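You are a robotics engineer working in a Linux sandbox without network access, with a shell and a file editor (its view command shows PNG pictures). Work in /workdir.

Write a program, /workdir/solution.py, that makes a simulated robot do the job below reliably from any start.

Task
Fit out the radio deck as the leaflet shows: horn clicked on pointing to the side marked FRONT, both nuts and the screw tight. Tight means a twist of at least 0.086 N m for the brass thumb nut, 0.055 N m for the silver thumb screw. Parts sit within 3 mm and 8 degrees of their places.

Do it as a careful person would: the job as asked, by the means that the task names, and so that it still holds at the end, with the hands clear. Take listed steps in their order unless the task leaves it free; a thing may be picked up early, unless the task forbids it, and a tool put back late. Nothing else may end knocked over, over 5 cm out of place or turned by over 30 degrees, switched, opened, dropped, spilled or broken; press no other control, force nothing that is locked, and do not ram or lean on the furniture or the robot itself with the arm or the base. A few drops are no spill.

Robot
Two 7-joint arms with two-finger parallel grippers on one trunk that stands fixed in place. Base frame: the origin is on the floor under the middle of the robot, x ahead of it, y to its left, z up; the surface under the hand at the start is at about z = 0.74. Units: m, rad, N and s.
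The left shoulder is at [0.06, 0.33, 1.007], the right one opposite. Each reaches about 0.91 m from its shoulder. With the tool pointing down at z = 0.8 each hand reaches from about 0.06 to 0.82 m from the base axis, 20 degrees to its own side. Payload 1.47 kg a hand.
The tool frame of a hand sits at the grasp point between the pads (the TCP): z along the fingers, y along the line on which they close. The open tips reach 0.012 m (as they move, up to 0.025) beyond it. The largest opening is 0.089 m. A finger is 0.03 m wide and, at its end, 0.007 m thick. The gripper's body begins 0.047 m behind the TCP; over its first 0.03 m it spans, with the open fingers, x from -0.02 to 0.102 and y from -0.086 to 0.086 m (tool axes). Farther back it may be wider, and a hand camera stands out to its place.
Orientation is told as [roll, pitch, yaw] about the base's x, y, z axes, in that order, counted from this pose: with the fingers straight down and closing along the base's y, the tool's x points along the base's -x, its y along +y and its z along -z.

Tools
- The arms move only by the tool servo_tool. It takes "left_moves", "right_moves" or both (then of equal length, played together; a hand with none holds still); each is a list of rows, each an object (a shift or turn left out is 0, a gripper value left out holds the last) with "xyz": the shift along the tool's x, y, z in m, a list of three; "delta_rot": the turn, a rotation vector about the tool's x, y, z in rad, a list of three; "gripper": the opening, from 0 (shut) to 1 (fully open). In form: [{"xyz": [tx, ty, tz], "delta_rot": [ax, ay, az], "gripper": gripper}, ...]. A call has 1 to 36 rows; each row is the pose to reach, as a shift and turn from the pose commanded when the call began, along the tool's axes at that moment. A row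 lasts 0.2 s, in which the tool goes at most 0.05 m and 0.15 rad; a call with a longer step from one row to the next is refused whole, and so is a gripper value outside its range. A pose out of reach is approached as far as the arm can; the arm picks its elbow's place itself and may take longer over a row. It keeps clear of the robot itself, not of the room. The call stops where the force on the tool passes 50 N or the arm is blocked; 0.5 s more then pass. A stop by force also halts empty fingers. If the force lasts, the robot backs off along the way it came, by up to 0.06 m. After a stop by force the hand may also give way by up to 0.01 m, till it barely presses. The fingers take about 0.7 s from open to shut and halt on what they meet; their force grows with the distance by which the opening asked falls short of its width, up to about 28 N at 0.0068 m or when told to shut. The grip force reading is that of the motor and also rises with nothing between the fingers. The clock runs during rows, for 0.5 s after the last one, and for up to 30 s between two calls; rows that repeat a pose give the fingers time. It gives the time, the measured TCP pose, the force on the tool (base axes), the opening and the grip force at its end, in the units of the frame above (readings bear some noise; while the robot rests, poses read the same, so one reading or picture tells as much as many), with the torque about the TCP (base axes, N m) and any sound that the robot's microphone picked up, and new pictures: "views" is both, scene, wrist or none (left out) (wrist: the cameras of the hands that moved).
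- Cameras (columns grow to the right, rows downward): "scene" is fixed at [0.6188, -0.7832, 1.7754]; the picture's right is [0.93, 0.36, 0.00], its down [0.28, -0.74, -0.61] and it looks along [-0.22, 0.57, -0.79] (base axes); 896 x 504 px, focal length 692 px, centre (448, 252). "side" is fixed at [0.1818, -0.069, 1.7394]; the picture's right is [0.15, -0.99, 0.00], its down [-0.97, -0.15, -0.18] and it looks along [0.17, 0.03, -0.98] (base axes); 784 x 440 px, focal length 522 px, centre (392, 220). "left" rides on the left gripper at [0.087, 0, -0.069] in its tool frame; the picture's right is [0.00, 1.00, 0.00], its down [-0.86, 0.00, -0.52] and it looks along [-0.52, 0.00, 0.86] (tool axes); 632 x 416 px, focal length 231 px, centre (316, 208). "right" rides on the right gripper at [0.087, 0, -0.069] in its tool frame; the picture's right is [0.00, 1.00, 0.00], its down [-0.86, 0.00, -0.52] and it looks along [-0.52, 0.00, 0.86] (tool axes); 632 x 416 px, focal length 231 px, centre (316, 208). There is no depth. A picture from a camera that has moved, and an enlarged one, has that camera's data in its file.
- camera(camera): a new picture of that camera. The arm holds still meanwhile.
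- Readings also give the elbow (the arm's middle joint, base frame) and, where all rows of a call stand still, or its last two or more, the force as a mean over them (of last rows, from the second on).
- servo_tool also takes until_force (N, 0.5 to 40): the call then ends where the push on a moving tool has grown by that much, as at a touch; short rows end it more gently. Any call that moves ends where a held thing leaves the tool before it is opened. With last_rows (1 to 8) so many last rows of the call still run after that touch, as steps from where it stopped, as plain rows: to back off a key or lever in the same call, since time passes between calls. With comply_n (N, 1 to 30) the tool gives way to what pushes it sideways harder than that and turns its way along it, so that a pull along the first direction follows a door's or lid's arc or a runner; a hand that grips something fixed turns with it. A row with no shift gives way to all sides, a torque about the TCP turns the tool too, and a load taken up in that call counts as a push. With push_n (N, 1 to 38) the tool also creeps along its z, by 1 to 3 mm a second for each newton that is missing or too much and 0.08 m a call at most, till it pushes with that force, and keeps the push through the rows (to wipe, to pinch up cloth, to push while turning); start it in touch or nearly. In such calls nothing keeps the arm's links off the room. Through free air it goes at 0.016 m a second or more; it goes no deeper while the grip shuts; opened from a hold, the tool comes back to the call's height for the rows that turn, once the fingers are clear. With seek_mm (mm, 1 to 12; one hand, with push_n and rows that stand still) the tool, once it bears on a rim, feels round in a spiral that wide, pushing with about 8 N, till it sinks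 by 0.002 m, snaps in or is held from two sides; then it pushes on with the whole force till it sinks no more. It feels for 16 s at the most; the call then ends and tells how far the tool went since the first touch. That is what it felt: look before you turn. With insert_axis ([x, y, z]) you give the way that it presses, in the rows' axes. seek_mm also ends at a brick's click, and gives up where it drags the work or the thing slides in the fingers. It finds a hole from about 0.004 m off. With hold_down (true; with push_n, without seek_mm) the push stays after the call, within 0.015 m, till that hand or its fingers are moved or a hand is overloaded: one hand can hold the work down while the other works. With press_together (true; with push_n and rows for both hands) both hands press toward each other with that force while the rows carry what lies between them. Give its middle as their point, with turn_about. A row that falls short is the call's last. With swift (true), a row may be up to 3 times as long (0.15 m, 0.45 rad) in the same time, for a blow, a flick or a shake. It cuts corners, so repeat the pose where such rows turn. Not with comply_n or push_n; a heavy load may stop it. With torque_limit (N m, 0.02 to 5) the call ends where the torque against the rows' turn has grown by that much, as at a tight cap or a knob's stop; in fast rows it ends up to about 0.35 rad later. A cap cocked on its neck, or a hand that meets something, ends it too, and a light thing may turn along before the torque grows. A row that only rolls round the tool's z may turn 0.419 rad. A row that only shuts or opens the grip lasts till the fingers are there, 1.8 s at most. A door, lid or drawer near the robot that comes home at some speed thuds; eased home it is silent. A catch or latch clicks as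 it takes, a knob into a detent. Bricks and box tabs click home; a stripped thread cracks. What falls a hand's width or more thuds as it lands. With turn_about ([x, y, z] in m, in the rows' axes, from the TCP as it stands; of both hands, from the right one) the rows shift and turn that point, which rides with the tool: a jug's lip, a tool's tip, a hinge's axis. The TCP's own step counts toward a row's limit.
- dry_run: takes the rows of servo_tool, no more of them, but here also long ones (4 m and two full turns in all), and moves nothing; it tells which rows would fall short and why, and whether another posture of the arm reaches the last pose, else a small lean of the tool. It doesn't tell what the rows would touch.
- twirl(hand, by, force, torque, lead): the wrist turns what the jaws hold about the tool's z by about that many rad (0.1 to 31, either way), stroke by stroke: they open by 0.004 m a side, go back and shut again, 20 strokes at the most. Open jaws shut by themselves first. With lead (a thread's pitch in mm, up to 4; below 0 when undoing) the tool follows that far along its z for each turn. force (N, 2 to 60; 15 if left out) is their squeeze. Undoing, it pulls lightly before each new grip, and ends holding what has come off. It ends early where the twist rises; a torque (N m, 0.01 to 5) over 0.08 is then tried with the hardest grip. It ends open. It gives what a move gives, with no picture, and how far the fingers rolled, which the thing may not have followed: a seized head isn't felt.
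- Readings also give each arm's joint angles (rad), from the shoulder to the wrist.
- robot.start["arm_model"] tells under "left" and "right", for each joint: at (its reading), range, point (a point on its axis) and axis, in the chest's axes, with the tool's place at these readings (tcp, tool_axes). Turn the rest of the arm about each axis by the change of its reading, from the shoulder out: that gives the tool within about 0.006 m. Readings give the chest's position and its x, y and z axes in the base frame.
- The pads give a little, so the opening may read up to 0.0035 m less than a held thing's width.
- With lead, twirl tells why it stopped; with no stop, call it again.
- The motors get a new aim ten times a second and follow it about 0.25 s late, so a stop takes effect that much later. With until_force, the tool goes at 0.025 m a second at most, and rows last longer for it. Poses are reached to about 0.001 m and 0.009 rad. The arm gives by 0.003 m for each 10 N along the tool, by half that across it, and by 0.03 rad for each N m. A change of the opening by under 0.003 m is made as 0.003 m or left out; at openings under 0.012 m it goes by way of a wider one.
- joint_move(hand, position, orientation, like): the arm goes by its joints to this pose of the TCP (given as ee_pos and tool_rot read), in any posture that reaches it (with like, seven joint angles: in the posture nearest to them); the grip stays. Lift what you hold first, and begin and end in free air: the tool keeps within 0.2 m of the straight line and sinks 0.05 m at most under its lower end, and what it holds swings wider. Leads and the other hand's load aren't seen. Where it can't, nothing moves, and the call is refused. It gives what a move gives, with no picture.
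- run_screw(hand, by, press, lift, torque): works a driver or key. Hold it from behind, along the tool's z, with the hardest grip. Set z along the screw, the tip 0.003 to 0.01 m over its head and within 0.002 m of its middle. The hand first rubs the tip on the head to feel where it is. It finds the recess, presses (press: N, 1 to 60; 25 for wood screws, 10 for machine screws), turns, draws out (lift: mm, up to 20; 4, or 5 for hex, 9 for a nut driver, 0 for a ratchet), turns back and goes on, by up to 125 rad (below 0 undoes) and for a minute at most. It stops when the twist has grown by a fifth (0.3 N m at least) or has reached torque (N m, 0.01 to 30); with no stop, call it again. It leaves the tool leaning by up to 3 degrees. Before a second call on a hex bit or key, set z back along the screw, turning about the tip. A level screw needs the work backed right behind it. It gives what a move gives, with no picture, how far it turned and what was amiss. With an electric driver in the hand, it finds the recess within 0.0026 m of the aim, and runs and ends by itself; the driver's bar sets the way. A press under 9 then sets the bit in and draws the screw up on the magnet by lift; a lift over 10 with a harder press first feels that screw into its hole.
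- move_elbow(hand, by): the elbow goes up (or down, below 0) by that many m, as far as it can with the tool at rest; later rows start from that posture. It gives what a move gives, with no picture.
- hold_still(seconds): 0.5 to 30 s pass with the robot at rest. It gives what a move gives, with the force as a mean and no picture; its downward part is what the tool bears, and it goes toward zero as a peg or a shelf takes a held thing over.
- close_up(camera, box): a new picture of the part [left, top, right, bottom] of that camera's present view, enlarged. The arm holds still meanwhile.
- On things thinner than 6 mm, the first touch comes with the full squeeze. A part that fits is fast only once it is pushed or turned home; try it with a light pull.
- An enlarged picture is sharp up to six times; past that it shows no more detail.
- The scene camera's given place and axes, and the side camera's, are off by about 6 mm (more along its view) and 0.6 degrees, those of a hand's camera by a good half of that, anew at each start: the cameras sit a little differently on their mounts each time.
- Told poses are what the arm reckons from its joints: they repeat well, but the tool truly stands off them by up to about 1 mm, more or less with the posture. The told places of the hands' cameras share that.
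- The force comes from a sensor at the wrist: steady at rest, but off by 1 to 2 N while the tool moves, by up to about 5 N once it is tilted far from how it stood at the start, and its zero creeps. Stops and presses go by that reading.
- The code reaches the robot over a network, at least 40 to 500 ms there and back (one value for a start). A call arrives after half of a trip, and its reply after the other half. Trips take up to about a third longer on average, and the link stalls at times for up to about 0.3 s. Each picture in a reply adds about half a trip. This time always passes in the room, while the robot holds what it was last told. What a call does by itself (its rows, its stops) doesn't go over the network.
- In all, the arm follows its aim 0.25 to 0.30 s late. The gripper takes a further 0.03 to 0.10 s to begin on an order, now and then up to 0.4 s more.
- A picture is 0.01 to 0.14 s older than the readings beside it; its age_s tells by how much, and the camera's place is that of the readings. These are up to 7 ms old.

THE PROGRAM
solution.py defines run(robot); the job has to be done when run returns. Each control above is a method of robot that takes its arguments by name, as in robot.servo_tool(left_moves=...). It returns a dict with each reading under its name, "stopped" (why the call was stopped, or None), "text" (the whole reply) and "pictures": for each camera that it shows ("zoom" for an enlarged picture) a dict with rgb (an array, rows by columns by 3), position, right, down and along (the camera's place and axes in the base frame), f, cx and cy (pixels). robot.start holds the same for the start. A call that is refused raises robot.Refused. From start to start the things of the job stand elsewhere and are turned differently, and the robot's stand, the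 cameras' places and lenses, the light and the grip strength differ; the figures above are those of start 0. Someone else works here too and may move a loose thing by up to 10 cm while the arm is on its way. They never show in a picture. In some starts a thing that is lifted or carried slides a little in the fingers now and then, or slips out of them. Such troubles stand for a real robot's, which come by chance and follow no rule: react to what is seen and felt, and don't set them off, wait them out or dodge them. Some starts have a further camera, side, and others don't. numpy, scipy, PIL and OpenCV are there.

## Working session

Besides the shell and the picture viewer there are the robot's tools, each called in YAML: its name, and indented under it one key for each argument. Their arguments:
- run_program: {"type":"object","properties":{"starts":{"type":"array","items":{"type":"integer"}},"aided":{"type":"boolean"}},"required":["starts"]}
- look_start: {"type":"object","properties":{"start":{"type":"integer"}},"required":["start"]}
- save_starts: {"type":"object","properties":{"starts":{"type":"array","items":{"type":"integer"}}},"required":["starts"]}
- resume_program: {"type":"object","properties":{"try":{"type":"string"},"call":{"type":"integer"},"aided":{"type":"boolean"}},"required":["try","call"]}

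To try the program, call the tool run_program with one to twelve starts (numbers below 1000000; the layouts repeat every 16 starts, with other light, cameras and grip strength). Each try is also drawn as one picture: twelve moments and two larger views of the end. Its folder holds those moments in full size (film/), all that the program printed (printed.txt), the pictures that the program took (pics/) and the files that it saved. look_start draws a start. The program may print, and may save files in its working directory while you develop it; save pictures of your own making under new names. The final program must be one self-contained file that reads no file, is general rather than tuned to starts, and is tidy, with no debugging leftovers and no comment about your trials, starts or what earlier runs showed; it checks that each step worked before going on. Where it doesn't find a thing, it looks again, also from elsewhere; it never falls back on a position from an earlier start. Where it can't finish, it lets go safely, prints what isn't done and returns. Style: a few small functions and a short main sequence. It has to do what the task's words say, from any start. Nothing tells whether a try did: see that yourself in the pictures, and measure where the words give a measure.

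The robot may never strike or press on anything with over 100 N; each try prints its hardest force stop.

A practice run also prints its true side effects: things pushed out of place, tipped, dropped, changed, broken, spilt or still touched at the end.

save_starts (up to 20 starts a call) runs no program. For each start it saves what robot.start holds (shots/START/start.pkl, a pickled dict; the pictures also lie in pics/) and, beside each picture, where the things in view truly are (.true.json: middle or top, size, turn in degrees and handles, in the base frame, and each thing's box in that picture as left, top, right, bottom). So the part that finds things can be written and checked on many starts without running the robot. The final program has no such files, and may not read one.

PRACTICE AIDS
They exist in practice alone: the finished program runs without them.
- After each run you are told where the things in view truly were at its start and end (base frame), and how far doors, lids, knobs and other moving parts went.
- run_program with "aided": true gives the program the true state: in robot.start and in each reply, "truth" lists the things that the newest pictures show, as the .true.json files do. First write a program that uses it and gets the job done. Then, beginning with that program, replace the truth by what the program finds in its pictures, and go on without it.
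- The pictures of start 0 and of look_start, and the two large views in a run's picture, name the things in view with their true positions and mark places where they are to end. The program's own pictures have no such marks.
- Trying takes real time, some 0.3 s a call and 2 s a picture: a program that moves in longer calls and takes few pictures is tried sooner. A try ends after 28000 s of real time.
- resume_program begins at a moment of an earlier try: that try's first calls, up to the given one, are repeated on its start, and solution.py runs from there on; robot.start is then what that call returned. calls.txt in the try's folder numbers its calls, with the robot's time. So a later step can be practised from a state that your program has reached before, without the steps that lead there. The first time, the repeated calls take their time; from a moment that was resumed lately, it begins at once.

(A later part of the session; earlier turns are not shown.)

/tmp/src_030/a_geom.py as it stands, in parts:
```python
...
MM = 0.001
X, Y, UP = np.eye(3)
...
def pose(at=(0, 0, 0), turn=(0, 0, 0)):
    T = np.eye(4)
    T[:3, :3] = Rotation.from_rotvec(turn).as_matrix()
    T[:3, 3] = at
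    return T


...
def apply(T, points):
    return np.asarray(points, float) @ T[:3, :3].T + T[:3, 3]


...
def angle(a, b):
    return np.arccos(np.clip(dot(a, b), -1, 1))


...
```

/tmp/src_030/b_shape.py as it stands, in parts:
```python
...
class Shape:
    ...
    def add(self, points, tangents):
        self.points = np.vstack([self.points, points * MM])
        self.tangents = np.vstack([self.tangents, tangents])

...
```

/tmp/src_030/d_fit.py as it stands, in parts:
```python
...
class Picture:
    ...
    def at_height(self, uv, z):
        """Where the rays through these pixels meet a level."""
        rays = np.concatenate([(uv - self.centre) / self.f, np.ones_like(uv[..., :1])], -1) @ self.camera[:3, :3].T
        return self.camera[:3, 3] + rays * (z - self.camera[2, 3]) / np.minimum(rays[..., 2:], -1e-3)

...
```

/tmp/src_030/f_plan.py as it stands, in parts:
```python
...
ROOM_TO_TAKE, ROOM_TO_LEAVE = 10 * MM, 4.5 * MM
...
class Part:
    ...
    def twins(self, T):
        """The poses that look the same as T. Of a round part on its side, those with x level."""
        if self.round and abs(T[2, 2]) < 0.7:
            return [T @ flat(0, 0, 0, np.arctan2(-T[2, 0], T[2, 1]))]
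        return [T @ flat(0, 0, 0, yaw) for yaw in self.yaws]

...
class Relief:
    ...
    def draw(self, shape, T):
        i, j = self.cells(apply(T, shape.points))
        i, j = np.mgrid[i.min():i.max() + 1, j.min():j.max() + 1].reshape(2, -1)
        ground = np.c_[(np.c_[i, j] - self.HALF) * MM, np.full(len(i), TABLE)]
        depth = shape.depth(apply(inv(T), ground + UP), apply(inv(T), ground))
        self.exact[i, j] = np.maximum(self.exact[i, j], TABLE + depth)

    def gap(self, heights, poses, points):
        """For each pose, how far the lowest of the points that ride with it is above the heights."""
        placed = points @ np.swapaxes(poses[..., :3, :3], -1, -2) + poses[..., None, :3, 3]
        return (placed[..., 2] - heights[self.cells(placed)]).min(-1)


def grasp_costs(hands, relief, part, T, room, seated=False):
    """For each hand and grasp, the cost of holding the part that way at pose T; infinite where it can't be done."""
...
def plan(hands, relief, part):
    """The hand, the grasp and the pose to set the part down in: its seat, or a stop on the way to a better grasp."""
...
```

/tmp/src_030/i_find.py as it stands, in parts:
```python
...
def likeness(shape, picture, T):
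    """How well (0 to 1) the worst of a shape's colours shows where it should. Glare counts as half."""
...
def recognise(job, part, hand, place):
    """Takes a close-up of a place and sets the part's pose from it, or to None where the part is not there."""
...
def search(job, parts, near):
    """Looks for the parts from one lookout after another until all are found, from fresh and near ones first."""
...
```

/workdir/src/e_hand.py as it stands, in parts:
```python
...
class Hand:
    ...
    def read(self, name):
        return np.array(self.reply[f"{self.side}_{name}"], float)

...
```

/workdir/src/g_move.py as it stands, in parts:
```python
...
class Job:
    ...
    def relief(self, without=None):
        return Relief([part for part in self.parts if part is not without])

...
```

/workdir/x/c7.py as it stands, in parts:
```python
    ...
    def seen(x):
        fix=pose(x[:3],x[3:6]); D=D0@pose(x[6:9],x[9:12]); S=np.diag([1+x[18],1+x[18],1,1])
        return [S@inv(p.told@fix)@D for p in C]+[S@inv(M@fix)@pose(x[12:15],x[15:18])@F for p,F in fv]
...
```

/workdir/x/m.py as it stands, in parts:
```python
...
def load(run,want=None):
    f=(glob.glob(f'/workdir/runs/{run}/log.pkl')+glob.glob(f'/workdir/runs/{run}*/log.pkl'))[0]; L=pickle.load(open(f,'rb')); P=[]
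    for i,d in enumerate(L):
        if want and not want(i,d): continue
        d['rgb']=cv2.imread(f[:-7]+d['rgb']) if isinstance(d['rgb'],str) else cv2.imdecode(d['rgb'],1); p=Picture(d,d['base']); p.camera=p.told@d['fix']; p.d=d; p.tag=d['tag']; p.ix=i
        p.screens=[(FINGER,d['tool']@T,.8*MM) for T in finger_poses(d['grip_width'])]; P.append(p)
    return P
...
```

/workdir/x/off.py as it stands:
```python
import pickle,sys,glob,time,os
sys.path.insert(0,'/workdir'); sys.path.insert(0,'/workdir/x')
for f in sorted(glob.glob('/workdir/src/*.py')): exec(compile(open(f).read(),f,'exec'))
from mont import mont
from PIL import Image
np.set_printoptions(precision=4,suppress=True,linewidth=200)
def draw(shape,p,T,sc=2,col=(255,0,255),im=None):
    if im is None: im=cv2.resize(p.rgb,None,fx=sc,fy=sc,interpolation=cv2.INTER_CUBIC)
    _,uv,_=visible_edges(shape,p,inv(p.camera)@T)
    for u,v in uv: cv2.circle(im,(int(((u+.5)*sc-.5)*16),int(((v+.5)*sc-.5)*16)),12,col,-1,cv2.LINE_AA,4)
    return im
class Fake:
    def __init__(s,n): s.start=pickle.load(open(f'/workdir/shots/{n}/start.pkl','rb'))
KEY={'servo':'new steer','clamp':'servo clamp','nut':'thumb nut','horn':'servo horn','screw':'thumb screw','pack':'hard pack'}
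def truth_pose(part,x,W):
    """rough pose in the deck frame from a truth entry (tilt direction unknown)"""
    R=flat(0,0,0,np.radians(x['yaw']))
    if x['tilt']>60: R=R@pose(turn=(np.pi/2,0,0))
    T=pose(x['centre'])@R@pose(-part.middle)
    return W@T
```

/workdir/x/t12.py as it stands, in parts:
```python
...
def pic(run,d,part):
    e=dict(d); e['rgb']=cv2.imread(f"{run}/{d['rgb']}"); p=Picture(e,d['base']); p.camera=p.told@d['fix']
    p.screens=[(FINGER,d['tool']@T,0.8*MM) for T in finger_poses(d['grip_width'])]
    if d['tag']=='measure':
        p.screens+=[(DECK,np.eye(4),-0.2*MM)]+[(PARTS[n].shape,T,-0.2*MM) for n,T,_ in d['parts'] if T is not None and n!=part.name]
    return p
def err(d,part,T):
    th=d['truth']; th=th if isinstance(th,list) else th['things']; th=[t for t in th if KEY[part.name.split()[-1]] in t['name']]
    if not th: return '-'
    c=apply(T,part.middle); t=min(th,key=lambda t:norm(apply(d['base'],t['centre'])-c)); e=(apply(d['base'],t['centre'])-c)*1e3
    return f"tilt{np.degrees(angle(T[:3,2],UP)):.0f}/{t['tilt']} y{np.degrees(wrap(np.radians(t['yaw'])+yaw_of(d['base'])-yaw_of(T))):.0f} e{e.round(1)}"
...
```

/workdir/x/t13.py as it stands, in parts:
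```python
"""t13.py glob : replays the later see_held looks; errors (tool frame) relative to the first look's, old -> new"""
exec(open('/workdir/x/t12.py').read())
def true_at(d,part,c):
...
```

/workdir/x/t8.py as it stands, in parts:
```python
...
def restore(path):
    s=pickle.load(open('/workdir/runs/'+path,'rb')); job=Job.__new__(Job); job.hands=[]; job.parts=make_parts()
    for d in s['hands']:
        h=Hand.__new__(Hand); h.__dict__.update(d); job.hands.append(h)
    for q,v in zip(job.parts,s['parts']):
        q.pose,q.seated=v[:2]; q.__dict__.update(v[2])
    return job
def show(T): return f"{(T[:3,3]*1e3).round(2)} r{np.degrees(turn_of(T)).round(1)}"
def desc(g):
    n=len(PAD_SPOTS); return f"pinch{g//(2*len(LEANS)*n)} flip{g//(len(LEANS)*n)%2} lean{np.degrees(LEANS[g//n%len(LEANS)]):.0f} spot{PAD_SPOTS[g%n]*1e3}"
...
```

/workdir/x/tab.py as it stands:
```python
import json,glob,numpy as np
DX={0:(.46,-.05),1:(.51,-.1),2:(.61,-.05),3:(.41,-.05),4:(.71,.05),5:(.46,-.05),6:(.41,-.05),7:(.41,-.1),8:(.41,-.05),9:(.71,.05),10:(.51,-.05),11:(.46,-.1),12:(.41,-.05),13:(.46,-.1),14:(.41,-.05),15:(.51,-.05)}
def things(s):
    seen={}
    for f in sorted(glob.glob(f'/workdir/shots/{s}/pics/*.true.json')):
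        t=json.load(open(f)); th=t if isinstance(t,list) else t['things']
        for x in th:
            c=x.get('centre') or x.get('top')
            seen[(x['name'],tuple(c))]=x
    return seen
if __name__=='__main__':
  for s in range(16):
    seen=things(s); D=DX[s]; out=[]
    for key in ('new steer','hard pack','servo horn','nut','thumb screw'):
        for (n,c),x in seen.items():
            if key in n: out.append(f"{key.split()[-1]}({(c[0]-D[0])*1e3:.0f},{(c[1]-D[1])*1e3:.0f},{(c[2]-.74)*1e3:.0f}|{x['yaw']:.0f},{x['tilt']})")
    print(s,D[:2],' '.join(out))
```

```bash
cd /workdir; cat > x/t14.py <<'E'
exec(open('/workdir/x/t8.py').read())
def case(run,snap,k,at,r,hide=()):
    job=restore(f'{run}/snap_to_{snap}.pkl'); part=job.parts[k]; part.pose=pose(np.array(at)*MM,np.radians(r)); return job,part
CASES=[('034_start7','screw',5,[147.05,-75.64,6.24],[9.3,-122.8,-122.8]),('034_start15','horn',4,[-130,32.24,-.26],[0,0,-34.6]),('034_start11','horn',4,[-154.2,60.16,.28],[2,-3.9,9])]
if __name__=='__main__':
  for c in CASES:
    job,part=case(*c); relief=job.relief(without=part); print(c[0],[(q.name,(q.place*1e3).round()) for q in job.parts if not q.seated])
    seats=part.twins(part.seat); ahead=np.array([grasp_costs(job.hands,relief,part,T,ROOM_TO_LEAVE,True) for T in seats]); print(' seat',ahead.min(),np.isfinite(ahead).sum())
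    for room in (10,7,5,3):
        here=np.array([grasp_costs(job.hands,relief,part,T,room*MM) for T in part.twins(part.pose)])
        g=np.unravel_index(here.argmin(),here.shape); print(' room',room,here.min(),np.isfinite(here).sum(),desc(g[2]),'direct',(here.min(0)+ahead).min())
E
python x/t14.py; python x/m.py 034_start19 list,96,103; python x/m.py 034_start7:116 x 1 700; cp v/a.png v/b1.png;  python x/m.py 034_start15:94 x 1 700; cp v/a.png v/b2.png; python x/m.py 034_start11:93 x 1 700; cp v/a.png v/b3.png; python x/m.py 034_start19:98:99:101 x 3 700; python - <<'E'
import cv2,numpy as np
r=np.hstack([cv2.imread(f'/workdir/v/b{i}.png') for i in (1,2,3)]); a=cv2.imread('/workdir/v/a.png'); print(r.shape,a.shape)
cv2.imwrite('/workdir/v/a.png',np.vstack([r,a[:,:r.shape[1]]]))
E
```

```text
034_start7 [('screw', array([146., -66.,   6.])), ('pack', array([295., -17.,  12.]))]
 seat 0.25643594906712663 3616
 room 10 1.1982716911022193 10 pinch0 flip1 lean-75 spot[-12.5   5. ] direct inf
 room 7 1.1982716911022193 10 pinch0 flip1 lean-75 spot[-12.5   5. ] direct inf
 room 5 1.1982716911022193 10 pinch0 flip1 lean-75 spot[-12.5   5. ] direct inf
 room 3 1.1982716911022193 10 pinch0 flip1 lean-75 spot[-12.5   5. ] direct inf
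034_start15 [('horn', array([-136.,   23.,    4.])), ('screw', array([ 81., -63.,   6.])), ('pack', array([226.,  54.,  12.]))]
 seat 0.6173783095406461 12
 room 10 inf 0 pinch0 flip0 lean0 spot[0. 7.] direct inf
 room 7 inf 0 pinch0 flip0 lean0 spot[0. 7.] direct inf
 room 5 inf 0 pinch0 flip0 lean0 spot[0. 7.] direct inf
 room 3 inf 0 pinch0 flip0 lean0 spot[0. 7.] direct inf
034_start11 [('horn', array([-153.,   49.,    4.])), ('screw', array([165., -39.,   6.])), ('pack', array([290., -33.,  12.]))]
 seat 0.6290202306619181 12
 room 10 0.9775109922629008 29 pinch0 flip0 lean0 spot[0.  3.2] direct 1.606531222924819
 room 7 0.9775109922629008 28 pinch0 flip0 lean0 spot[0.  3.2] direct 1.606531222924819
 room 5 0.9775109922629008 28 pinch0 flip0 lean0 spot[0.  3.2] direct 1.606531222924819
 room 3 0.9775109922629008 32 pinch0 flip0 lean0 spot[0.  3.2] direct 1.606531222924819
32:see_held@100 33:see_deck@103 
(460, 2100, 3) (460, 2100, 3)
```

View /workdir/v/a.png

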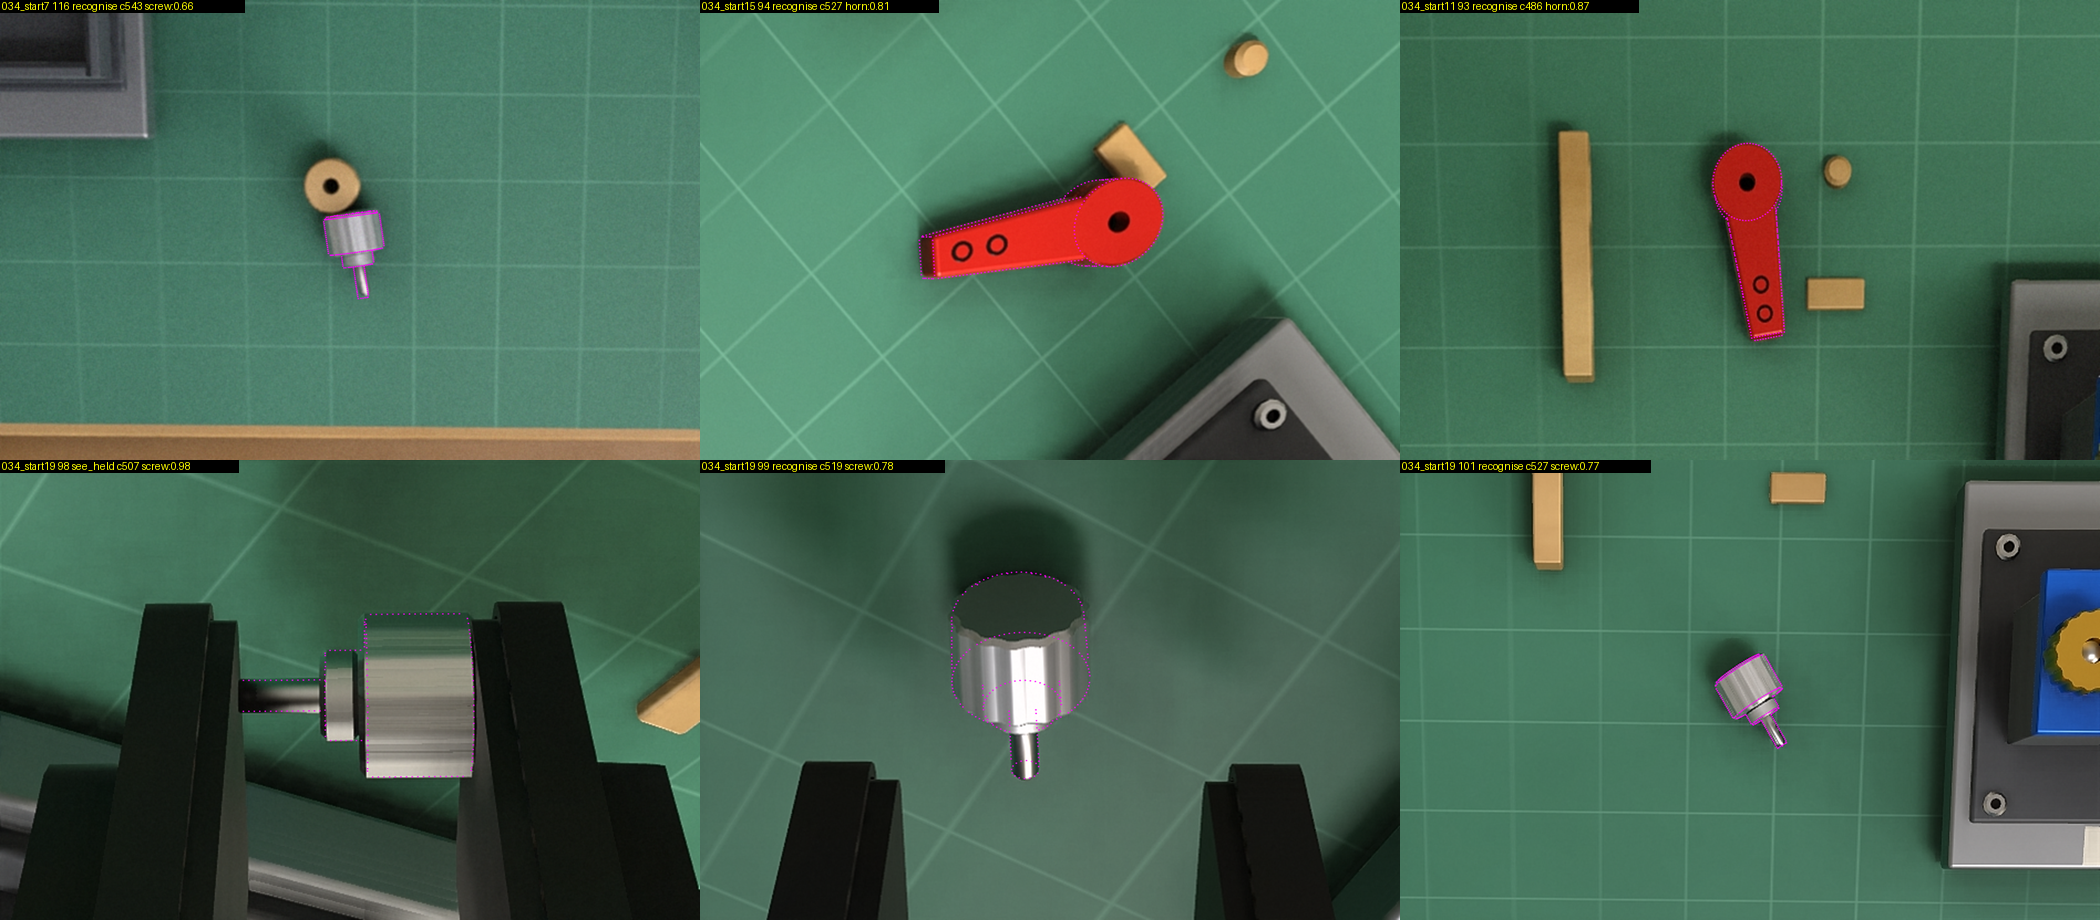

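```bash
cd /workdir; cat > x/t15.py <<'E'
"""t15.py run:index:part ... : replays recognise and plan on logged pictures"""
exec(open('/workdir/x/t12.py').read())
exec(open('/workdir/x/t8.py').read().split("if __name__")[0].split('\n',1)[1])
def replay(run,i,name,place=None):
    L=pickle.load(open(f'/workdir/runs/{run}/log.pkl','rb')); d=L[i]
    job=restore(f"{run}/snap_to_{name}.pkl")
    for q,(n,T,s) in zip(job.parts,d['parts']): q.pose,q.seated=T,s
    part=[q for q in job.parts if q.name.startswith(name)][0]
    p=pic(f'/workdir/runs/{run}',d,part)
    class FH:
        def picture(s,*a): return p
    before=part.pose
    recognise(job,part,FH(),part.place if before is not None else p.at_height(p.size/2.,part.middle[2]))
    return job,part,d,p,before
if __name__=='__main__' and sys.argv[0].endswith('t15.py'):
  ims=[]
  for a in sys.argv[1:]:
    run,i,name=a.split(':'); job,part,d,p,before=replay(run,int(i),name); T=part.pose
    if T is None: print(a,'not found'); ims.append(p.rgb); continue
    ims.append(draw(part.shape,p,T,1)); relief=job.relief(without=part)
    print(a,d['tag'],'before',show(before) if before is not None else None,'now',show(T),err(d,part,T),'gap %.1f'%(1e3*relief.gap(relief.low,T,part.shape.points)),end=' -> ')
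    try: h,g,goal,seated=plan(job.hands,relief,part); print(h.side,desc(g),seated)
    except Trouble as e: print(e)
  ims+=[0*ims[0]]*(-len(ims)%3); Image.fromarray(np.vstack([np.hstack(ims[k:k+3]) for k in range(0,len(ims),3)])).save('/workdir/v/a.png')
E
python x/t15.py 034_start7:114:screw 034_start7:117:screw 034_start7:120:screw 034_start11:91:horn 034_start11:94:horn 034_start19:99:screw 034_start15:94:horn 034_start15:99:horn 034_start15:100:horn
```

```text
034_start7:114:screw recognise before [147.21 -75.23   6.24] r[   8.4 -123.2 -123.2] now [140.16 -51.54  19.04] r[   0. -180.   -0.] tilt180/90 y10 e[  5.2 -14.4  -3.7] gap 0.0 -> no hand has a clear way to take it
034_start7:117:screw recognise before [147.01 -75.69   6.24] r[   8.8 -123.  -123. ] now [140.21 -51.84  19.66] r[   0.1 -179.3  -12.7] tilt172/90 y-174 e[  5.2 -15.4  -4.4] gap -0.0 -> no hand has a clear way to take it
034_start7:120:screw recognise before [147.05 -75.64   6.24] r[   9.3 -122.8 -122.8] now [140.18 -51.41  19.04] r[   0. -180.   -0.] tilt180/90 y-170 e[  5.2 -14.5  -3.7] gap -0.0 -> no hand has a clear way to take it
034_start11:91:horn recognise before [-153.82   60.24    0.15] r[ 1.5 -2.9  8.9] now [-153.66   58.61    0.26] r[3.4 2.5 8.4] tilt4/5 y1 e[0.5 1.3 0.2] gap 0.0 -> no hand has a clear way to take it
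034_start11:94:horn recognise before [-154.2    60.16    0.28] r[ 2.  -3.9  9. ] now [-153.92   59.06    0.23] r[3.5 1.8 8.4] tilt4/5 y1 e[0.8 0.9 0.3] gap 0.0 -> no hand has a clear way to take it
034_start19:99:screw recognise before [-136.34  -13.23    5.64] r[  29.5 -110.3 -110.5] now [-142.86   -4.41   19.84] r[   4.7 -170.8  -13.6] tilt167/90 y125 e[ 1.5 -4.3 -5.6] gap -0.0 -> no hand has a clear way to take it
034_start15:94:horn recognise before None now [-130.5    32.15    1.67] r[  6.9   0.5 -34.2] tilt7/5 y-0 e[-0.4 -1.7 -1.3] gap 0.1 -> right pinch0 flip0 lean0 spot[-9.   3.2] True
034_start15:99:horn recognise before [-130.4    31.66    2.24] r[  0.    0.  -34.5] now [-131.1    31.37    0.61] r[  6.5   3.  -34.4] tilt7/5 y-0 e[ 0.1 -0.9 -0.4] gap 0.0 -> right pinch0 flip0 lean35 spot[11.   3.8] False
034_start15:100:horn recognise before [-131.1    31.37    0.61] r[  6.5   3.  -34.4] now [-131.43   29.95    0.61] r[  6.5   3.1 -33.8] tilt7/5 y-0 e[ 0.2 -1.4  0.4] gap 0.0 -> right pinch0 flip0 lean35 spot[12.5  5. ] False
```

View /workdir/v/a.png

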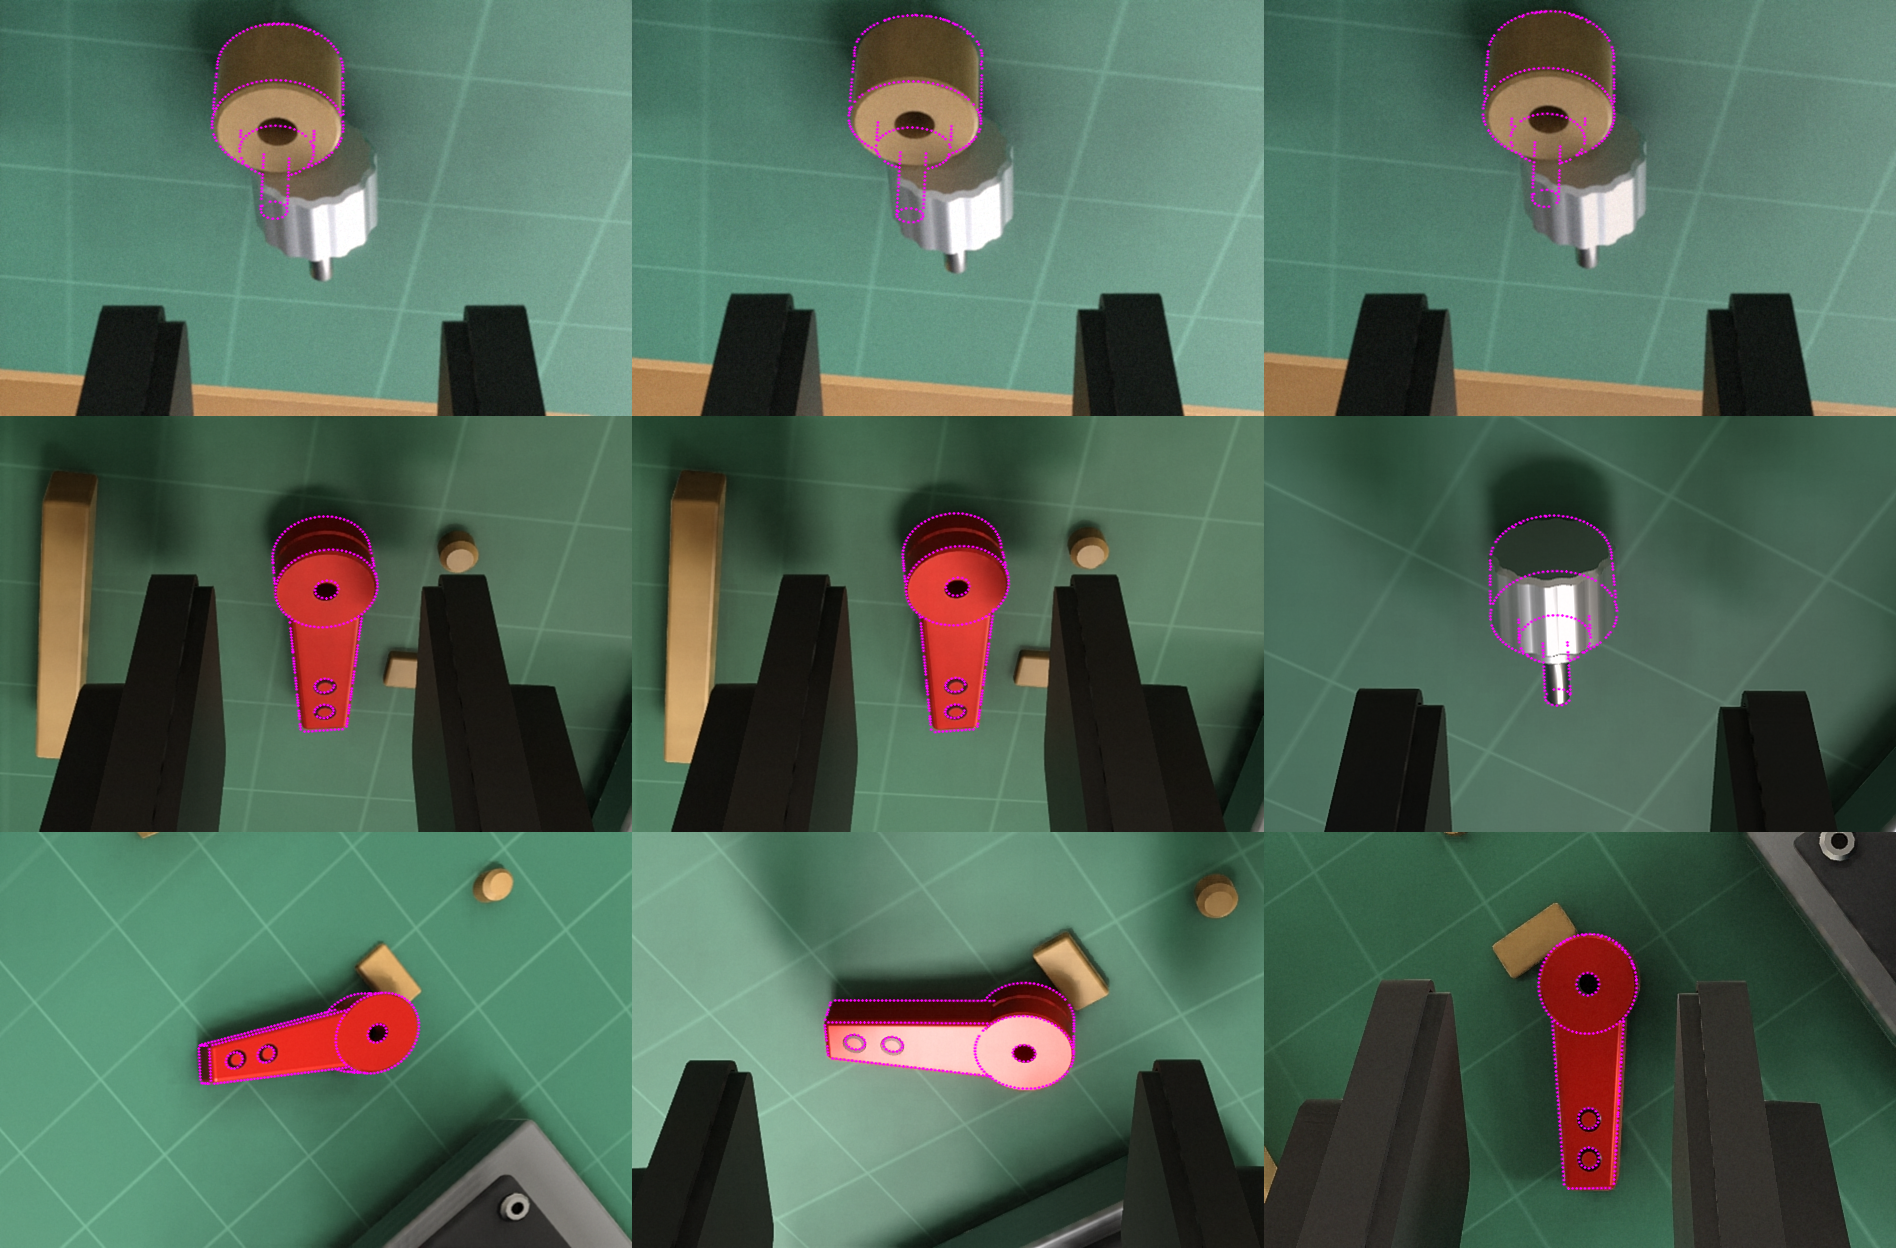

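```bash
cd /workdir; sed -n '/SNAP to_first/,/SNAP to_second/p' runs/034_start8/full.txt | cut -c1-250; echo; sed -n '/SNAP to_second/,/SNAP to_horn/p' runs/034_start23/full.txt | cut -c1-250; echo; sed -n '/SNAP to_first/,/SNAP to_second/p' runs/034_start24/full.txt | cut -c1-250
```

```text
SNAP to_first call 161
take right lean0 spot[0. 5.] [165] first nut est [-215.79  -44.96   -0.06] r[-0.  0. 60.] | true-est [ 0.7 -0.7 -1.3] yaw -0 tilt 0 #61
    until_force [167] t 266.5 tool [-215.1  -45.3   25.7] F [-0.4  0.   0.1] T [-0.01 -0.07  0.  ] w 0.024 
    until_force [169] t 269.5 part [-215.9  -44.5   25.6] F [0.1 0.3 0.1] T [-0.04  0.01 -0.02] w 0.0149 
    until_force [182] t 279.8 part [-13.2  -0.   54. ] F [0.7 0.2 0.3] T [-0.03  0.03 -0.02] w 0.0149 stopped in row 3 (right hand): touch
measure [187] first nut est [-13.16   0.11  53.69] r[-0.1  0.3 45.2] | true-est [ 0.5 -1.  -0.6] yaw -15 tilt 0 #71
    until_force [192] t 288.5 tool [-12.6  -0.3  78.9] F [0.2 0.3 0.1] T [-0.04  0.03  0.  ] w 0.0189 
    torque_limit [195] t 293.6 tool [-12.9   0.   78.6] F [-0.1  0.3  0.4] T [-0.05  0.02  0.  ] w 0.0143 stopped in row 6 (right hand): the torque grew by the amount asked
    torque_limit [204] t 315.5 tool [-12.7   0.   78.5] F [0.4 0.7 0. ] T [-0.07  0.04 -0.01] w 0.0143 stopped in row 6 (right hand): the torque grew by the amount asked
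    torque_limit [225] t 371.2 tool [-12.4  -0.1  78.8] F [-0.2 -1.3  1.1] T [-0.05  0.04 -0.02] w 0.0143 stopped in row 6 (right hand): the torque grew by the amount asked
    torque_limit [243] t 420.0 tool [-13.6   0.5  78.6] F [-0.3 -0.5  0.5] T [-0.03  0.02 -0.02] w 0.0149 stopped in row 11 (right hand): the torque grew by the amount asked
    torque_limit [246] t 426.4 tool [-12.6  -0.2  79. ] F [-0.3  0.4 -0.1] T [-0.08 -0.02 -0.06] w 0.0143 stopped in row 6 (right hand): the torque grew by the amount asked
    torque_limit [249] t 430.7 tool [-13.3   0.   78.8] F [-0.3  1.   0.3] T [-0.08  0.1  -0.03] w 0.0143 stopped in row 4 (right hand): the torque grew by the amount asked
    torque_limit [252] t 434.3 tool [-13.2   0.   78.9] F [-0.2  0.1  0. ] T [-0.06 -0.04  0.08] w 0.0143 stopped in row 4 (right hand): the torque grew by the amount asked
    torque_limit [255] t 438.0 tool [-13.3   0.   79. ] F [0.  0.3 0.1] T [ 0.    0.   -0.07] w 0.0143 stopped in row 4 (right hand): the torque grew by the amount asked
    torque_limit [258] t 441.7 tool [-13.2   0.   79. ] F [-1.   0.   0.9] T [-0.03 -0.01 -0.06] w 0.0143 stopped in row 4 (right hand): the torque grew by the amount asked
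    torque_limit [261] t 445.3 tool [-13.2   0.   79.1] F [-0.3  0.5  0.5] T [-0.04  0.01 -0.07] w 0.0143 stopped in row 4 (right hand): the torque grew by the amount asked
measure [266] first nut est [-13.41   0.41  50.17] r[-0.   0.1 45.2] | true-est [ 0.9 -1.2 -1.1] yaw -27 tilt 0 #74
first nut: it does not come tight
    until_force [273] t 458.2 tool [-13.    0.8  78.7] F [-0.1  0.2  1. ] T [-0.06  0.04  0.01] w 0.0189 
    torque_limit [276] t 462.9 tool [-12.6   0.2  78.6] F [0.2 0.7 0. ] T [-0.05  0.08 -0.07] w 0.0143 stopped in row 4 (right hand): the torque grew by the amount asked
    torque_limit [279] t 466.6 tool [-13.   -0.3  78.7] F [-0.1 -0.5  0.5] T [-0.04  0.05 -0.07] w 0.0143 stopped in row 4 (right hand): the torque grew by the amount asked
    torque_limit [282] t 470.3 tool [-13.2  -0.4  78.8] F [-0.2  0.3  0.2] T [-0.03  0.   -0.09] w 0.0143 stopped in row 3 (right hand): the torque grew by the amount asked
    torque_limit [285] t 473.9 tool [-13.3  -0.4  78.8] F [0.  0.3 0.2] T [ 0.    0.04 -0.07] w 0.0143 stopped in row 4 (right hand): the torque grew by the amount asked
    torque_limit [288] t 477.6 tool [-13.2  -0.4  78.7] F [-0.2 -0.5  0.6] T [-0.05  0.09 -0.08] w 0.0143 stopped in row 3 (right hand): the torque grew by the amount asked
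    torque_limit [291] t 481.2 tool [-13.2  -0.4  78.8] F [-0.1 -0.1  0.6] T [-0.03  0.01 -0.05] w 0.0143 stopped in row 4 (right hand): the torque grew by the amount asked
    torque_limit [294] t 484.9 tool [-13.1  -0.3  78.8] F [0.6 0.9 0.3] T [-0.09  0.07 -0.08] w 0.0143 stopped in row 4 (right hand): the torque grew by the amount asked
    twirl [297] t 500.4 tool [-13.1   0.6  78.6] F [0.6 0.  0. ] T [ 0.02  0.08 -0.02] w 0.0235 fingers rolled: 0.244 | strokes: 2 | stopped: the twist at the wrist rose to the torque asked for
measure [302] first nut est [-13.22   0.31  50.18] r[ 0.1 -0.1 45.2] | true-est [ 0.7 -1.1 -1.2] yaw -30 tilt 0 #77
SNAP to_second call 302

SNAP to_second call 269
found [283] second nut est [-137.55  -33.99   -0.06] r[-0. -0. -0.] | true-est [ 0.1 -1.  -1.3] yaw 4 tilt 0 #76
take left lean0 spot[0. 5.] [287] second nut est [-137.9   -35.27   -0.06] r[  0.   0. -45.] | true-est [ 0.4  0.3 -1.3] yaw 4 tilt 0 #77
    until_force [289] t 565.6 tool [-138.1  -35.4   25.1] F [-0.1  0.3  0.2] T [-0.04 -0.02 -0.01] w 0.025 
    until_force [291] t 569.1 part [-138.1  -34.9   25.4] F [-0.2  0.2 -0.4] T [-0.02 -0.02 -0.02] w 0.0147 
    until_force [311] t 581.6 part [-83.3   0.4  55. ] F [-0.8  1.8  0. ] T [0.03 0.09 0.  ] w 0.0147 stopped in row 4 (left hand): touch
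    push_n,comply_n [312] t 584.3 part [-83.3  -0.2  53.2] F [0.8 0.8 3.6] T [-0.04  0.01  0.  ] w 0.0147 
measure [318] second nut est [-82.99  -0.11  53.78] r[  0.3   0.2 -75.4] | true-est [-0.2  0.6 -1.3] yaw -27 tilt 0 #91
    until_force [323] t 594.9 tool [-83.2   0.5  78.6] F [-0.1  0.3  0. ] T [-0.04 -0.01 -0.02] w 0.0189 
    torque_limit [401] t 720.0 tool [-82.   -1.5  79.7] F [-0.3 -0.8  0.9] T [-0.09  0.06 -0.04] w 0.0147 stopped in row 5 (left hand): the torque grew by the amount asked
measure [481] second nut est [-83.13   0.23  49.56] r[  0.2   0.2 -75.4] | true-est [-0.8  0.1 -1.2] yaw 28 tilt 0 #94
second nut: it does not come tight
    until_force [488] t 851.6 tool [-83.1   0.1  78.5] F [-0.2  0.3  0.2] T [-0.04 -0.02  0.  ] w 0.0189 
    torque_limit [497] t 865.4 tool [-83.5  -0.   78.5] F [0.1 0.  0. ] T [-0.02 -0.03 -0.08] w 0.0144 stopped in row 4 (left hand): the torque grew by the amount asked
    torque_limit [500] t 869.5 tool [-83.3  -0.2  78.9] F [ 0.4  0.2 -0.1] T [-0.03  0.   -0.09] w 0.0144 stopped in row 4 (left hand): the torque grew by the amount asked
    twirl [503] t 884.4 tool [-83.3  -0.3  78.6] F [-0.1  0.1  0. ] T [-0.01 -0.03 -0.02] w 0.0227 fingers rolled: 0.262 | strokes: 2 | stopped: the twist at the wrist rose to the torque asked for
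measure [508] second nut est [-83.07   0.02  49.52] r[ -0.4  -0.2 -75.4] | true-est [-0.7  0.7 -1.1] yaw -77 tilt 0 #97
measure [510] servo est [-48.51   0.35  14.93] r[-0.3 -0.2 -0.1] | true-est [ 0.1 -0.2 -0.2] yaw 0 tilt 0 #99
SNAP to_horn call 510

SNAP to_first call 153
take right lean0 spot[0. 5.] [157] first nut est [-215.38  -45.41   -0.06] r[-0.  0. 60.] | true-est [ 1.5  0.3 -2. ] yaw 0 tilt 0 #53
    until_force [159] t 280.9 tool [-215.3  -45.7   25.2] F [-0.3 -0.1  0.4] T [ 0.02 -0.03  0.  ] w 0.0239 
    until_force [161] t 284.2 part [-215.2  -45.6   25. ] F [-0.3 -0.2 -0.1] T [ 0.05 -0.04 -0.01] w 0.0148 
    until_force [181] t 300.3 part [-12.9  -0.3  53.7] F [-0.4 -0.6  0.7] T [ 0.09 -0.04  0.  ] w 0.0148 stopped in row 3 (right hand): touch
measure [186] first nut est [-13.1    0.42  53.04] r[-0.1  0.3 45.2] | true-est [ 1.5  0.6 -0.7] yaw -15 tilt 0 #67
    until_force [191] t 311.1 tool [-12.8   0.7  78.6] F [-0.3 -0.8  0.9] T [ 0.11 -0.01  0.  ] w 0.0187 stopped in row 8 (right hand): touch
first nut: the fingers do not get round it
    until_force [198] t 319.9 tool [-13.2  -0.8  79.2] F [-0.2 -0.4  0.2] T [ 0.07 -0.01  0.  ] w 0.0187 
    torque_limit [216] t 370.1 tool [-12.2   0.   78.9] F [ 0.1 -2.2  0.5] T [0.06 0.   0.01] w 0.0144 stopped in row 6 (right hand): the torque grew by the amount asked
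    torque_limit [246] t 457.6 tool [-13.8  -0.2  78.8] F [1.  0.6 0. ] T [ 0.13 -0.04  0.  ] w 0.0148 stopped in row 5 (right hand): the torque grew by the amount asked
    torque_limit [249] t 462.9 tool [-13.1  -0.3  78.9] F [-0.3 -0.4  0. ] T [ 0.11 -0.02 -0.05] w 0.0144 stopped in row 5 (right hand): the torque grew by the amount asked
    torque_limit [252] t 467.1 tool [-12.3   0.2  78.9] F [ 0.  -1.1  0.3] T [ 0.1   0.   -0.04] w 0.0144 stopped in row 3 (right hand): the torque grew by the amount asked
    torque_limit [255] t 471.0 tool [-13.   -0.3  79. ] F [ 0.1 -2.6  1. ] T [ 0.09 -0.02  0.09] w 0.0144 stopped in row 3 (right hand): the torque grew by the amount asked
    torque_limit [258] t 475.1 tool [-13.5  -0.5  79.2] F [-0.1 -1.1  0.3] T [ 0.11 -0.03 -0.06] w 0.0144 stopped in row 4 (right hand): the torque grew by the amount asked
    torque_limit [261] t 479.0 tool [-12.7  -0.1  79.1] F [-0.3 -1.5  0.7] T [ 0.1  -0.08 -0.04] w 0.0144 stopped in row 4 (right hand): the torque grew by the amount asked
    torque_limit [264] t 482.9 tool [-12.9  -0.2  79.1] F [ 0. -1.  0.] T [ 0.09 -0.04 -0.04] w 0.0144 stopped in row 3 (right hand): the torque grew by the amount asked
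    torque_limit [267] t 486.8 tool [-13.2  -0.3  79. ] F [-0.3 -0.7  0.7] T [ 0.04  0.01 -0.03] w 0.0144 stopped in row 4 (right hand): the torque grew by the amount asked
    twirl [270] t 502.3 tool [-13.2   0.2  78.8] F [-0.2 -0.7  0. ] T [ 0.11 -0.02  0.  ] w 0.0236 fingers rolled: 0.017 | strokes: 2 | stopped: the twist at the wrist rose to the torque asked for
measure [275] first nut est [-13.16   0.54  50.24] r[ 0.2 -0.2 45.2] | true-est [ 1.3 -0.1 -1.5] yaw -55 tilt 0 #71
SNAP to_second call 275
```

```bash
cd /workdir; grep -h "twirl" runs/03[04]_*/full.txt | sed 's/.*fingers rolled: //' | awk '{r=$1; $1=""; c[$0]++; s[$0]=s[$0]" "r} END{for(k in c) print c[k],k,"\n   ",s[k]}'; python - <<'E'
import glob,re
out=[]
for f in sorted(glob.glob('/workdir/runs/034_*/full.txt')):
    t=open(f).read()
    for nm,a,b in (('n1','first','second'),('n2','second','horn'),('sc','screw','pack')):
        m=re.search(f'SNAP to_{a}(.*?)(SNAP to_{b}|$)',t,re.S)
        if not m: continue
        s=''
        for l in m.group(1).split('\n'):
            if 'torque_limit' in l:
                c=re.search(r'\[(\d+)\]',l).group(1); tz=re.search(r'T \[(.*?)\]',l).group(1).split()[-1]; r=re.search(r'row (\d+)',l)
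                s+=f" {c}r{r.group(1) if r else '-'}:{int(float(tz)*100)}"
            if 'twirl' in l: s+=' TW'
        print(f.split('/')[-2][9:],nm,s)
E
```

```text
66  | strokes: 2 | stopped: the twist at the wrist rose to the torque asked for 
     0.244 0.017 0.017 0.017 0.017 0.035 0.262 0.017 0.297 0.017 0.017 0.035 0.017 0.017 0.332 0.035 0.017 0.262 0.017 0.017 0.017 0.122 0.314 0.244 0.122 0.017 0.017 0.017 0.017 0.017 0.157 0.14 0.314 0.017 0.314 0.017 0.017 0.262 0.017 0.035 0.017 0.017 0.035 0.017 0.017 0.017 0.017 0.157 0.035 0.017 0.262 0.035 0.017 0.017 0.035 0.017 0.017 0.017 0.262 0.017 0.035 0.14 0.017 0.244 0.157 0.14
11 n1  246r10:-4 249r4:-2 252r3:-7 255r3:-8 TW
11 n2  453r5:-5 456r4:-9 459r5:-8 TW
11 sc  653r11:-8 656r3:-9 TW
12 n1  247r9:-3 250r4:-4 253r4:-4 256r4:-2 259r4:-3 262r4:1 265r4:-7 TW
12 n2  469r4:-2 472r4:-1 475r3:-5 478r3:-6 TW
12 sc  629r11:-6 632r3:-8 TW
14 n1  234r11:-3 237r3:-10 240r3:-4 243r4:-4 246r4:-5 249r4:-5 252r4:-5 255r4:-5 258r4:-5 TW
14 n2  462r3:-4 465r3:-2 468r3:-2 471r3:-5 474r3:-2 477r4:-3 480r4:-2 483r4:-3 486r4:-2 489r4:-4 492r3:-4 495r4:2 498r4:-1 501r4:-5 504r4:-5 507r4:-4 510r4:-4 513r4:-3 516r4:-3 519r4:-2 522r4:-5 525r4:-3 528r4:-6 531r4:-2 534r4:-5 537r4:-5 TW
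14 sc  682r11:-8 685r3:-8 TW
15 n1  231r15:1 252r15:1 255r13:-1 273r14:1 276r4:-6 279r3:-9 282r3:-5 285r3:-6 TW
15 n2  425r5:-5 458r5:5 488r5:-2 491r3:-6 494r4:-4 497r4:-4 500r4:-4 503r4:-2 506r4:-6 509r4:-8 TW
15 sc  684r11:-5 687r3:-8 TW
19 n1  188r6:-1 221r15:-3 224r8:-7 227r3:-6 230r3:-9 233r3:-7 236r4:-8 TW
19 n2  433r4:-10 436r3:-4 439r3:-9 TW
19 sc  600r10:-4 603r4:-7 TW
20 n1  241r10:-4 244r3:-5 247r3:-5 250r3:-7 253r4:-7 TW
20 n2  466r4:-4 469r4:-6 472r4:-7 475r4:-6 478r4:-7 TW
20 sc  650r13:-9 653r3:-9 TW
23 n1  246r9:-3 249r3:-5 252r4:-5 255r4:-6 258r4:-8 261r4:-8 TW
23 n2  401r5:-4 497r4:-8 500r4:-9 TW
23 sc  649r11:-9 652r3:-8 TW
24 n1  216r6:1 246r5:0 249r5:-5 252r3:-4 255r3:9 258r4:-6 261r4:-4 264r3:-4 267r4:-3 TW
24 n2  471r5:-5 474r3:-5 477r3:-9 480r4:-7 TW
24 sc  639r11:-9 642r3:-10 TW
25 n1  195r-:10 216r9:-6 219r4:-4 222r4:-7 225r4:-5 228r4:-7 TW
25 n2  425r4:-1 428r4:-2 431r3:-3 434r3:-3 437r4:-6 440r3:-2 443r3:-1 446r3:3 449r3:-4 TW
25 sc  585r10:-5 588r4:-6 TW
4 n1  218r15:1 227r15:-2 257r9:-5 260r4:-2 263r4:-8 266r4:-8 TW
4 n2  392r5:-5 476r5:-2 488r-:9 491r4:-5 494r4:-8 497r4:-6 500r4:-6 503r4:-5 506r3:-9 TW
4 sc  674r11:-7 677r4:-10 TW
7 n1  214r5:-1 226r4:0 256r5:1 262r11:-7 265r3:-6 268r3:-8 TW
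7 n2  370r5:0 466r-:8 469r5:-7 472r4:-8 TW
7 sc 
8 n1  195r6:0 204r6:-1 225r6:-2 243r11:-2 246r6:-6 249r4:-3 252r4:8 255r4:-7 258r4:-6 261r4:-7 276r4:-7 279r4:-7 282r3:-9 285r4:-7 288r3:-8 291r4:-5 294r4:-8 TW
8 n2  501r3:0 507r4:-7 510r4:-10 513r3:-6 516r4:-5 519r3:-5 522r4:-13 TW
8 sc  679r11:-10 682r3:-8 TW
```

```bash
cd /workdir; cat > x/t16.py <<'E'
exec(open('/workdir/x/t15.py').read())
_j=judge; SEEN=[]
def judge(part,picture,relief,guess,slack):
    r=_j(part,picture,relief,guess,slack)
    if r[2] is not None: SEEN.append((round(r[0]),round(r[1],2),round(float(likeness(part.shape,picture,r[2])),2),int(np.degrees(angle(r[2][:3,2],UP))),(apply(r[2],part.middle)*1e3).round().tolist()))
    return r
for a in sys.argv[1:]:
    run,i,name=a.split(':'); SEEN.clear(); replay(run,int(i),name); print(a); seen=set()
    for s in sorted(SEEN,reverse=True):
        if s[3]//45 not in seen: print('   ',s); seen.add(s[3]//45)
E
python x/t16.py 034_start7:114:screw 034_start7:117:screw 034_start7:120:screw 034_start19:99:screw 034_start19:102:screw; cat x/t10.py; cat x/t1.py
```

```text
034_start7:114:screw
    (213, np.float64(0.85), 0.28, 179, [140.0, -52.0, 9.0])
    (195, np.float64(0.75), 0.45, 89, [142.0, -63.0, 6.0])
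    (167, np.float64(0.69), 0.47, 90, [142.0, -63.0, 6.0])
034_start7:117:screw
    (199, np.float64(0.83), 0.35, 171, [140.0, -53.0, 8.0])
    (176, np.float64(0.71), 0.46, 89, [142.0, -62.0, 6.0])
    (165, np.float64(0.69), 0.48, 90, [142.0, -62.0, 6.0])
034_start7:120:screw
    (230, np.float64(0.88), 0.3, 179, [140.0, -51.0, 9.0])
    (165, np.float64(0.69), 0.49, 90, [142.0, -63.0, 6.0])
    (163, np.float64(0.69), 0.46, 89, [142.0, -63.0, 6.0])
034_start19:99:screw
    (238, np.float64(0.78), 0.75, 167, [-144.0, -4.0, 8.0])
034_start19:102:screw
    (343, np.float64(0.96), 0.54, 90, [-143.0, -6.0, 6.0])
"""t10.py runs-glob mode(tilted|all|absent) : offline recognise on logged close-ups"""
exec(open('/workdir/x/m.py').read().split("if __name__")[0])
class FH:
    def __init__(s,p): s.p=p
    def picture(s,*a): return s.p
def tr(p,key):
    th=p.d['truth']; th=th if isinstance(th,list) else th['things']
    return [t for t in th if key in t['name']]
def one(run):
    out=[]; ims=[]; lab=[]
    for p in load(run,lambda i,d:d['tag']=='recognise' and d['fits'] and d['truth'] is not None):
        name=p.d['fits'][0][0]; job=Job.__new__(Job); job.parts=make_parts()
        for q,(n,T,s) in zip(job.parts,p.d['parts']): q.pose=T
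        part=[q for q in job.parts if q.name==name][0]; part.pose=None
        if len(sys.argv)>3 and name.split()[-1] not in sys.argv[3].split(','): continue
        ts=tr(p,KEY[name.split()[-1]]); t=min(ts,key=lambda t:norm(p.project(apply(p.d['base'],t['centre']))-p.size/2)) if ts else None
        c=apply(p.d['base'],t['centre']) if t else None
        there=t is not None and norm(p.project(c)-p.size/2)<110
        kind='absent' if not there else 'tilted' if 3<t['tilt']<75 else 'plain'
        if kind not in sys.argv[2].split(','): continue
        place=p.at_height(p.size/2,part.middle[2])
        t0=time.time(); recognise(job,part,FH(p),place); dt=time.time()-t0
        if part.pose is None: o='NONE'; im=cv2.resize(p.rgb,None,fx=2,fy=2)
        else:
            T=inv(p.d['base'])@part.pose; im=draw(part.shape,p,part.pose)
            o=f"e{((part.place-c)*1e3).round(0)} yaw{np.degrees(wrap(yaw_of(T)-np.radians(t['yaw']))):.0f} tilt{np.degrees(angle(T[:3,2],UP)):.0f}/{t['tilt']}" if t else 'FALSE'
        out.append(f"{run} #{p.ix} {name} {kind} {o} {dt:.1f}s"); ims.append(Image.fromarray(im).resize((480,316))); lab.append(f'{run} {p.ix} {o}')
    return out,ims,lab
if __name__=='__main__':
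    import multiprocessing as mp
    cv2.setNumThreads(1)
    runs=sorted(os.path.basename(os.path.dirname(f)) for g in sys.argv[1].split(',') for f in glob.glob(f'/workdir/runs/{g}/log.pkl'))
    R=mp.Pool(2).map(one,runs,1)
    print('\n'.join(o for r in R for o in r[0]))
    ims=[i for r in R for i in r[1]][:24]
    if ims: mont(ims,'/workdir/v/a.png',4,480,labels=[l for r in R for l in r[2]][:24])
exec(open('x/off.py').read())
from tab import things,DX
for s in range(16):
    r=Fake(s); H=[Hand(r,k) for k in('left','right')]; D=flat(*DX[s],.75,-np.pi/2)
    for h in H: h.anchor(D)
    t=time.time(); parts=make_parts(); th=list(things(s).values())
    for p in parts:
        x=[x for x in th if KEY[p.name.split()[-1]] in x['name']][0]; th.remove(x); p.pose=truth_pose(p,x,inv(D))
        if x['tilt']<60 and x['tilt']>3: p.pose=raised(p.pose,.004 if p.name!='horn' else .002)
    out=[]
    for p in parts:
        rel=Relief([q for q in parts if q is not p]); o=p.name[:5]+':'
        for k in range(4):
            try: h,g,goal,seat=plan(H,rel,p)
            except Trouble as e: o+='FAIL'; break
            a,b=p.pose@p.grasps[g],goal@p.grasps[g]
            sp=PAD_SPOTS[g%len(PAD_SPOTS)]*1e3
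            o+=f"{h.side[0]}{np.degrees(angle(a[:3,2],-UP)):.0f}/{np.degrees(angle(b[:3,2],-UP)):.0f}({sp[0]:.0f},{sp[1]:.0f}){'u' if b[2,0]>.1 else 'd' if b[2,0]<-.1 else ''}"
            p.pose=goal
            if seat: break
            o+=f">{(p.place[:2]*1e3).round()}>"
        if 'nut' in p.name: p.pose=raised(p.pose,-.0047)
        if 'horn' in p.name: p.pose=raised(p.pose,-.0012)
        out.append(o)
    print(s,' '.join(out),'%.1fs'%(time.time()-t))
```

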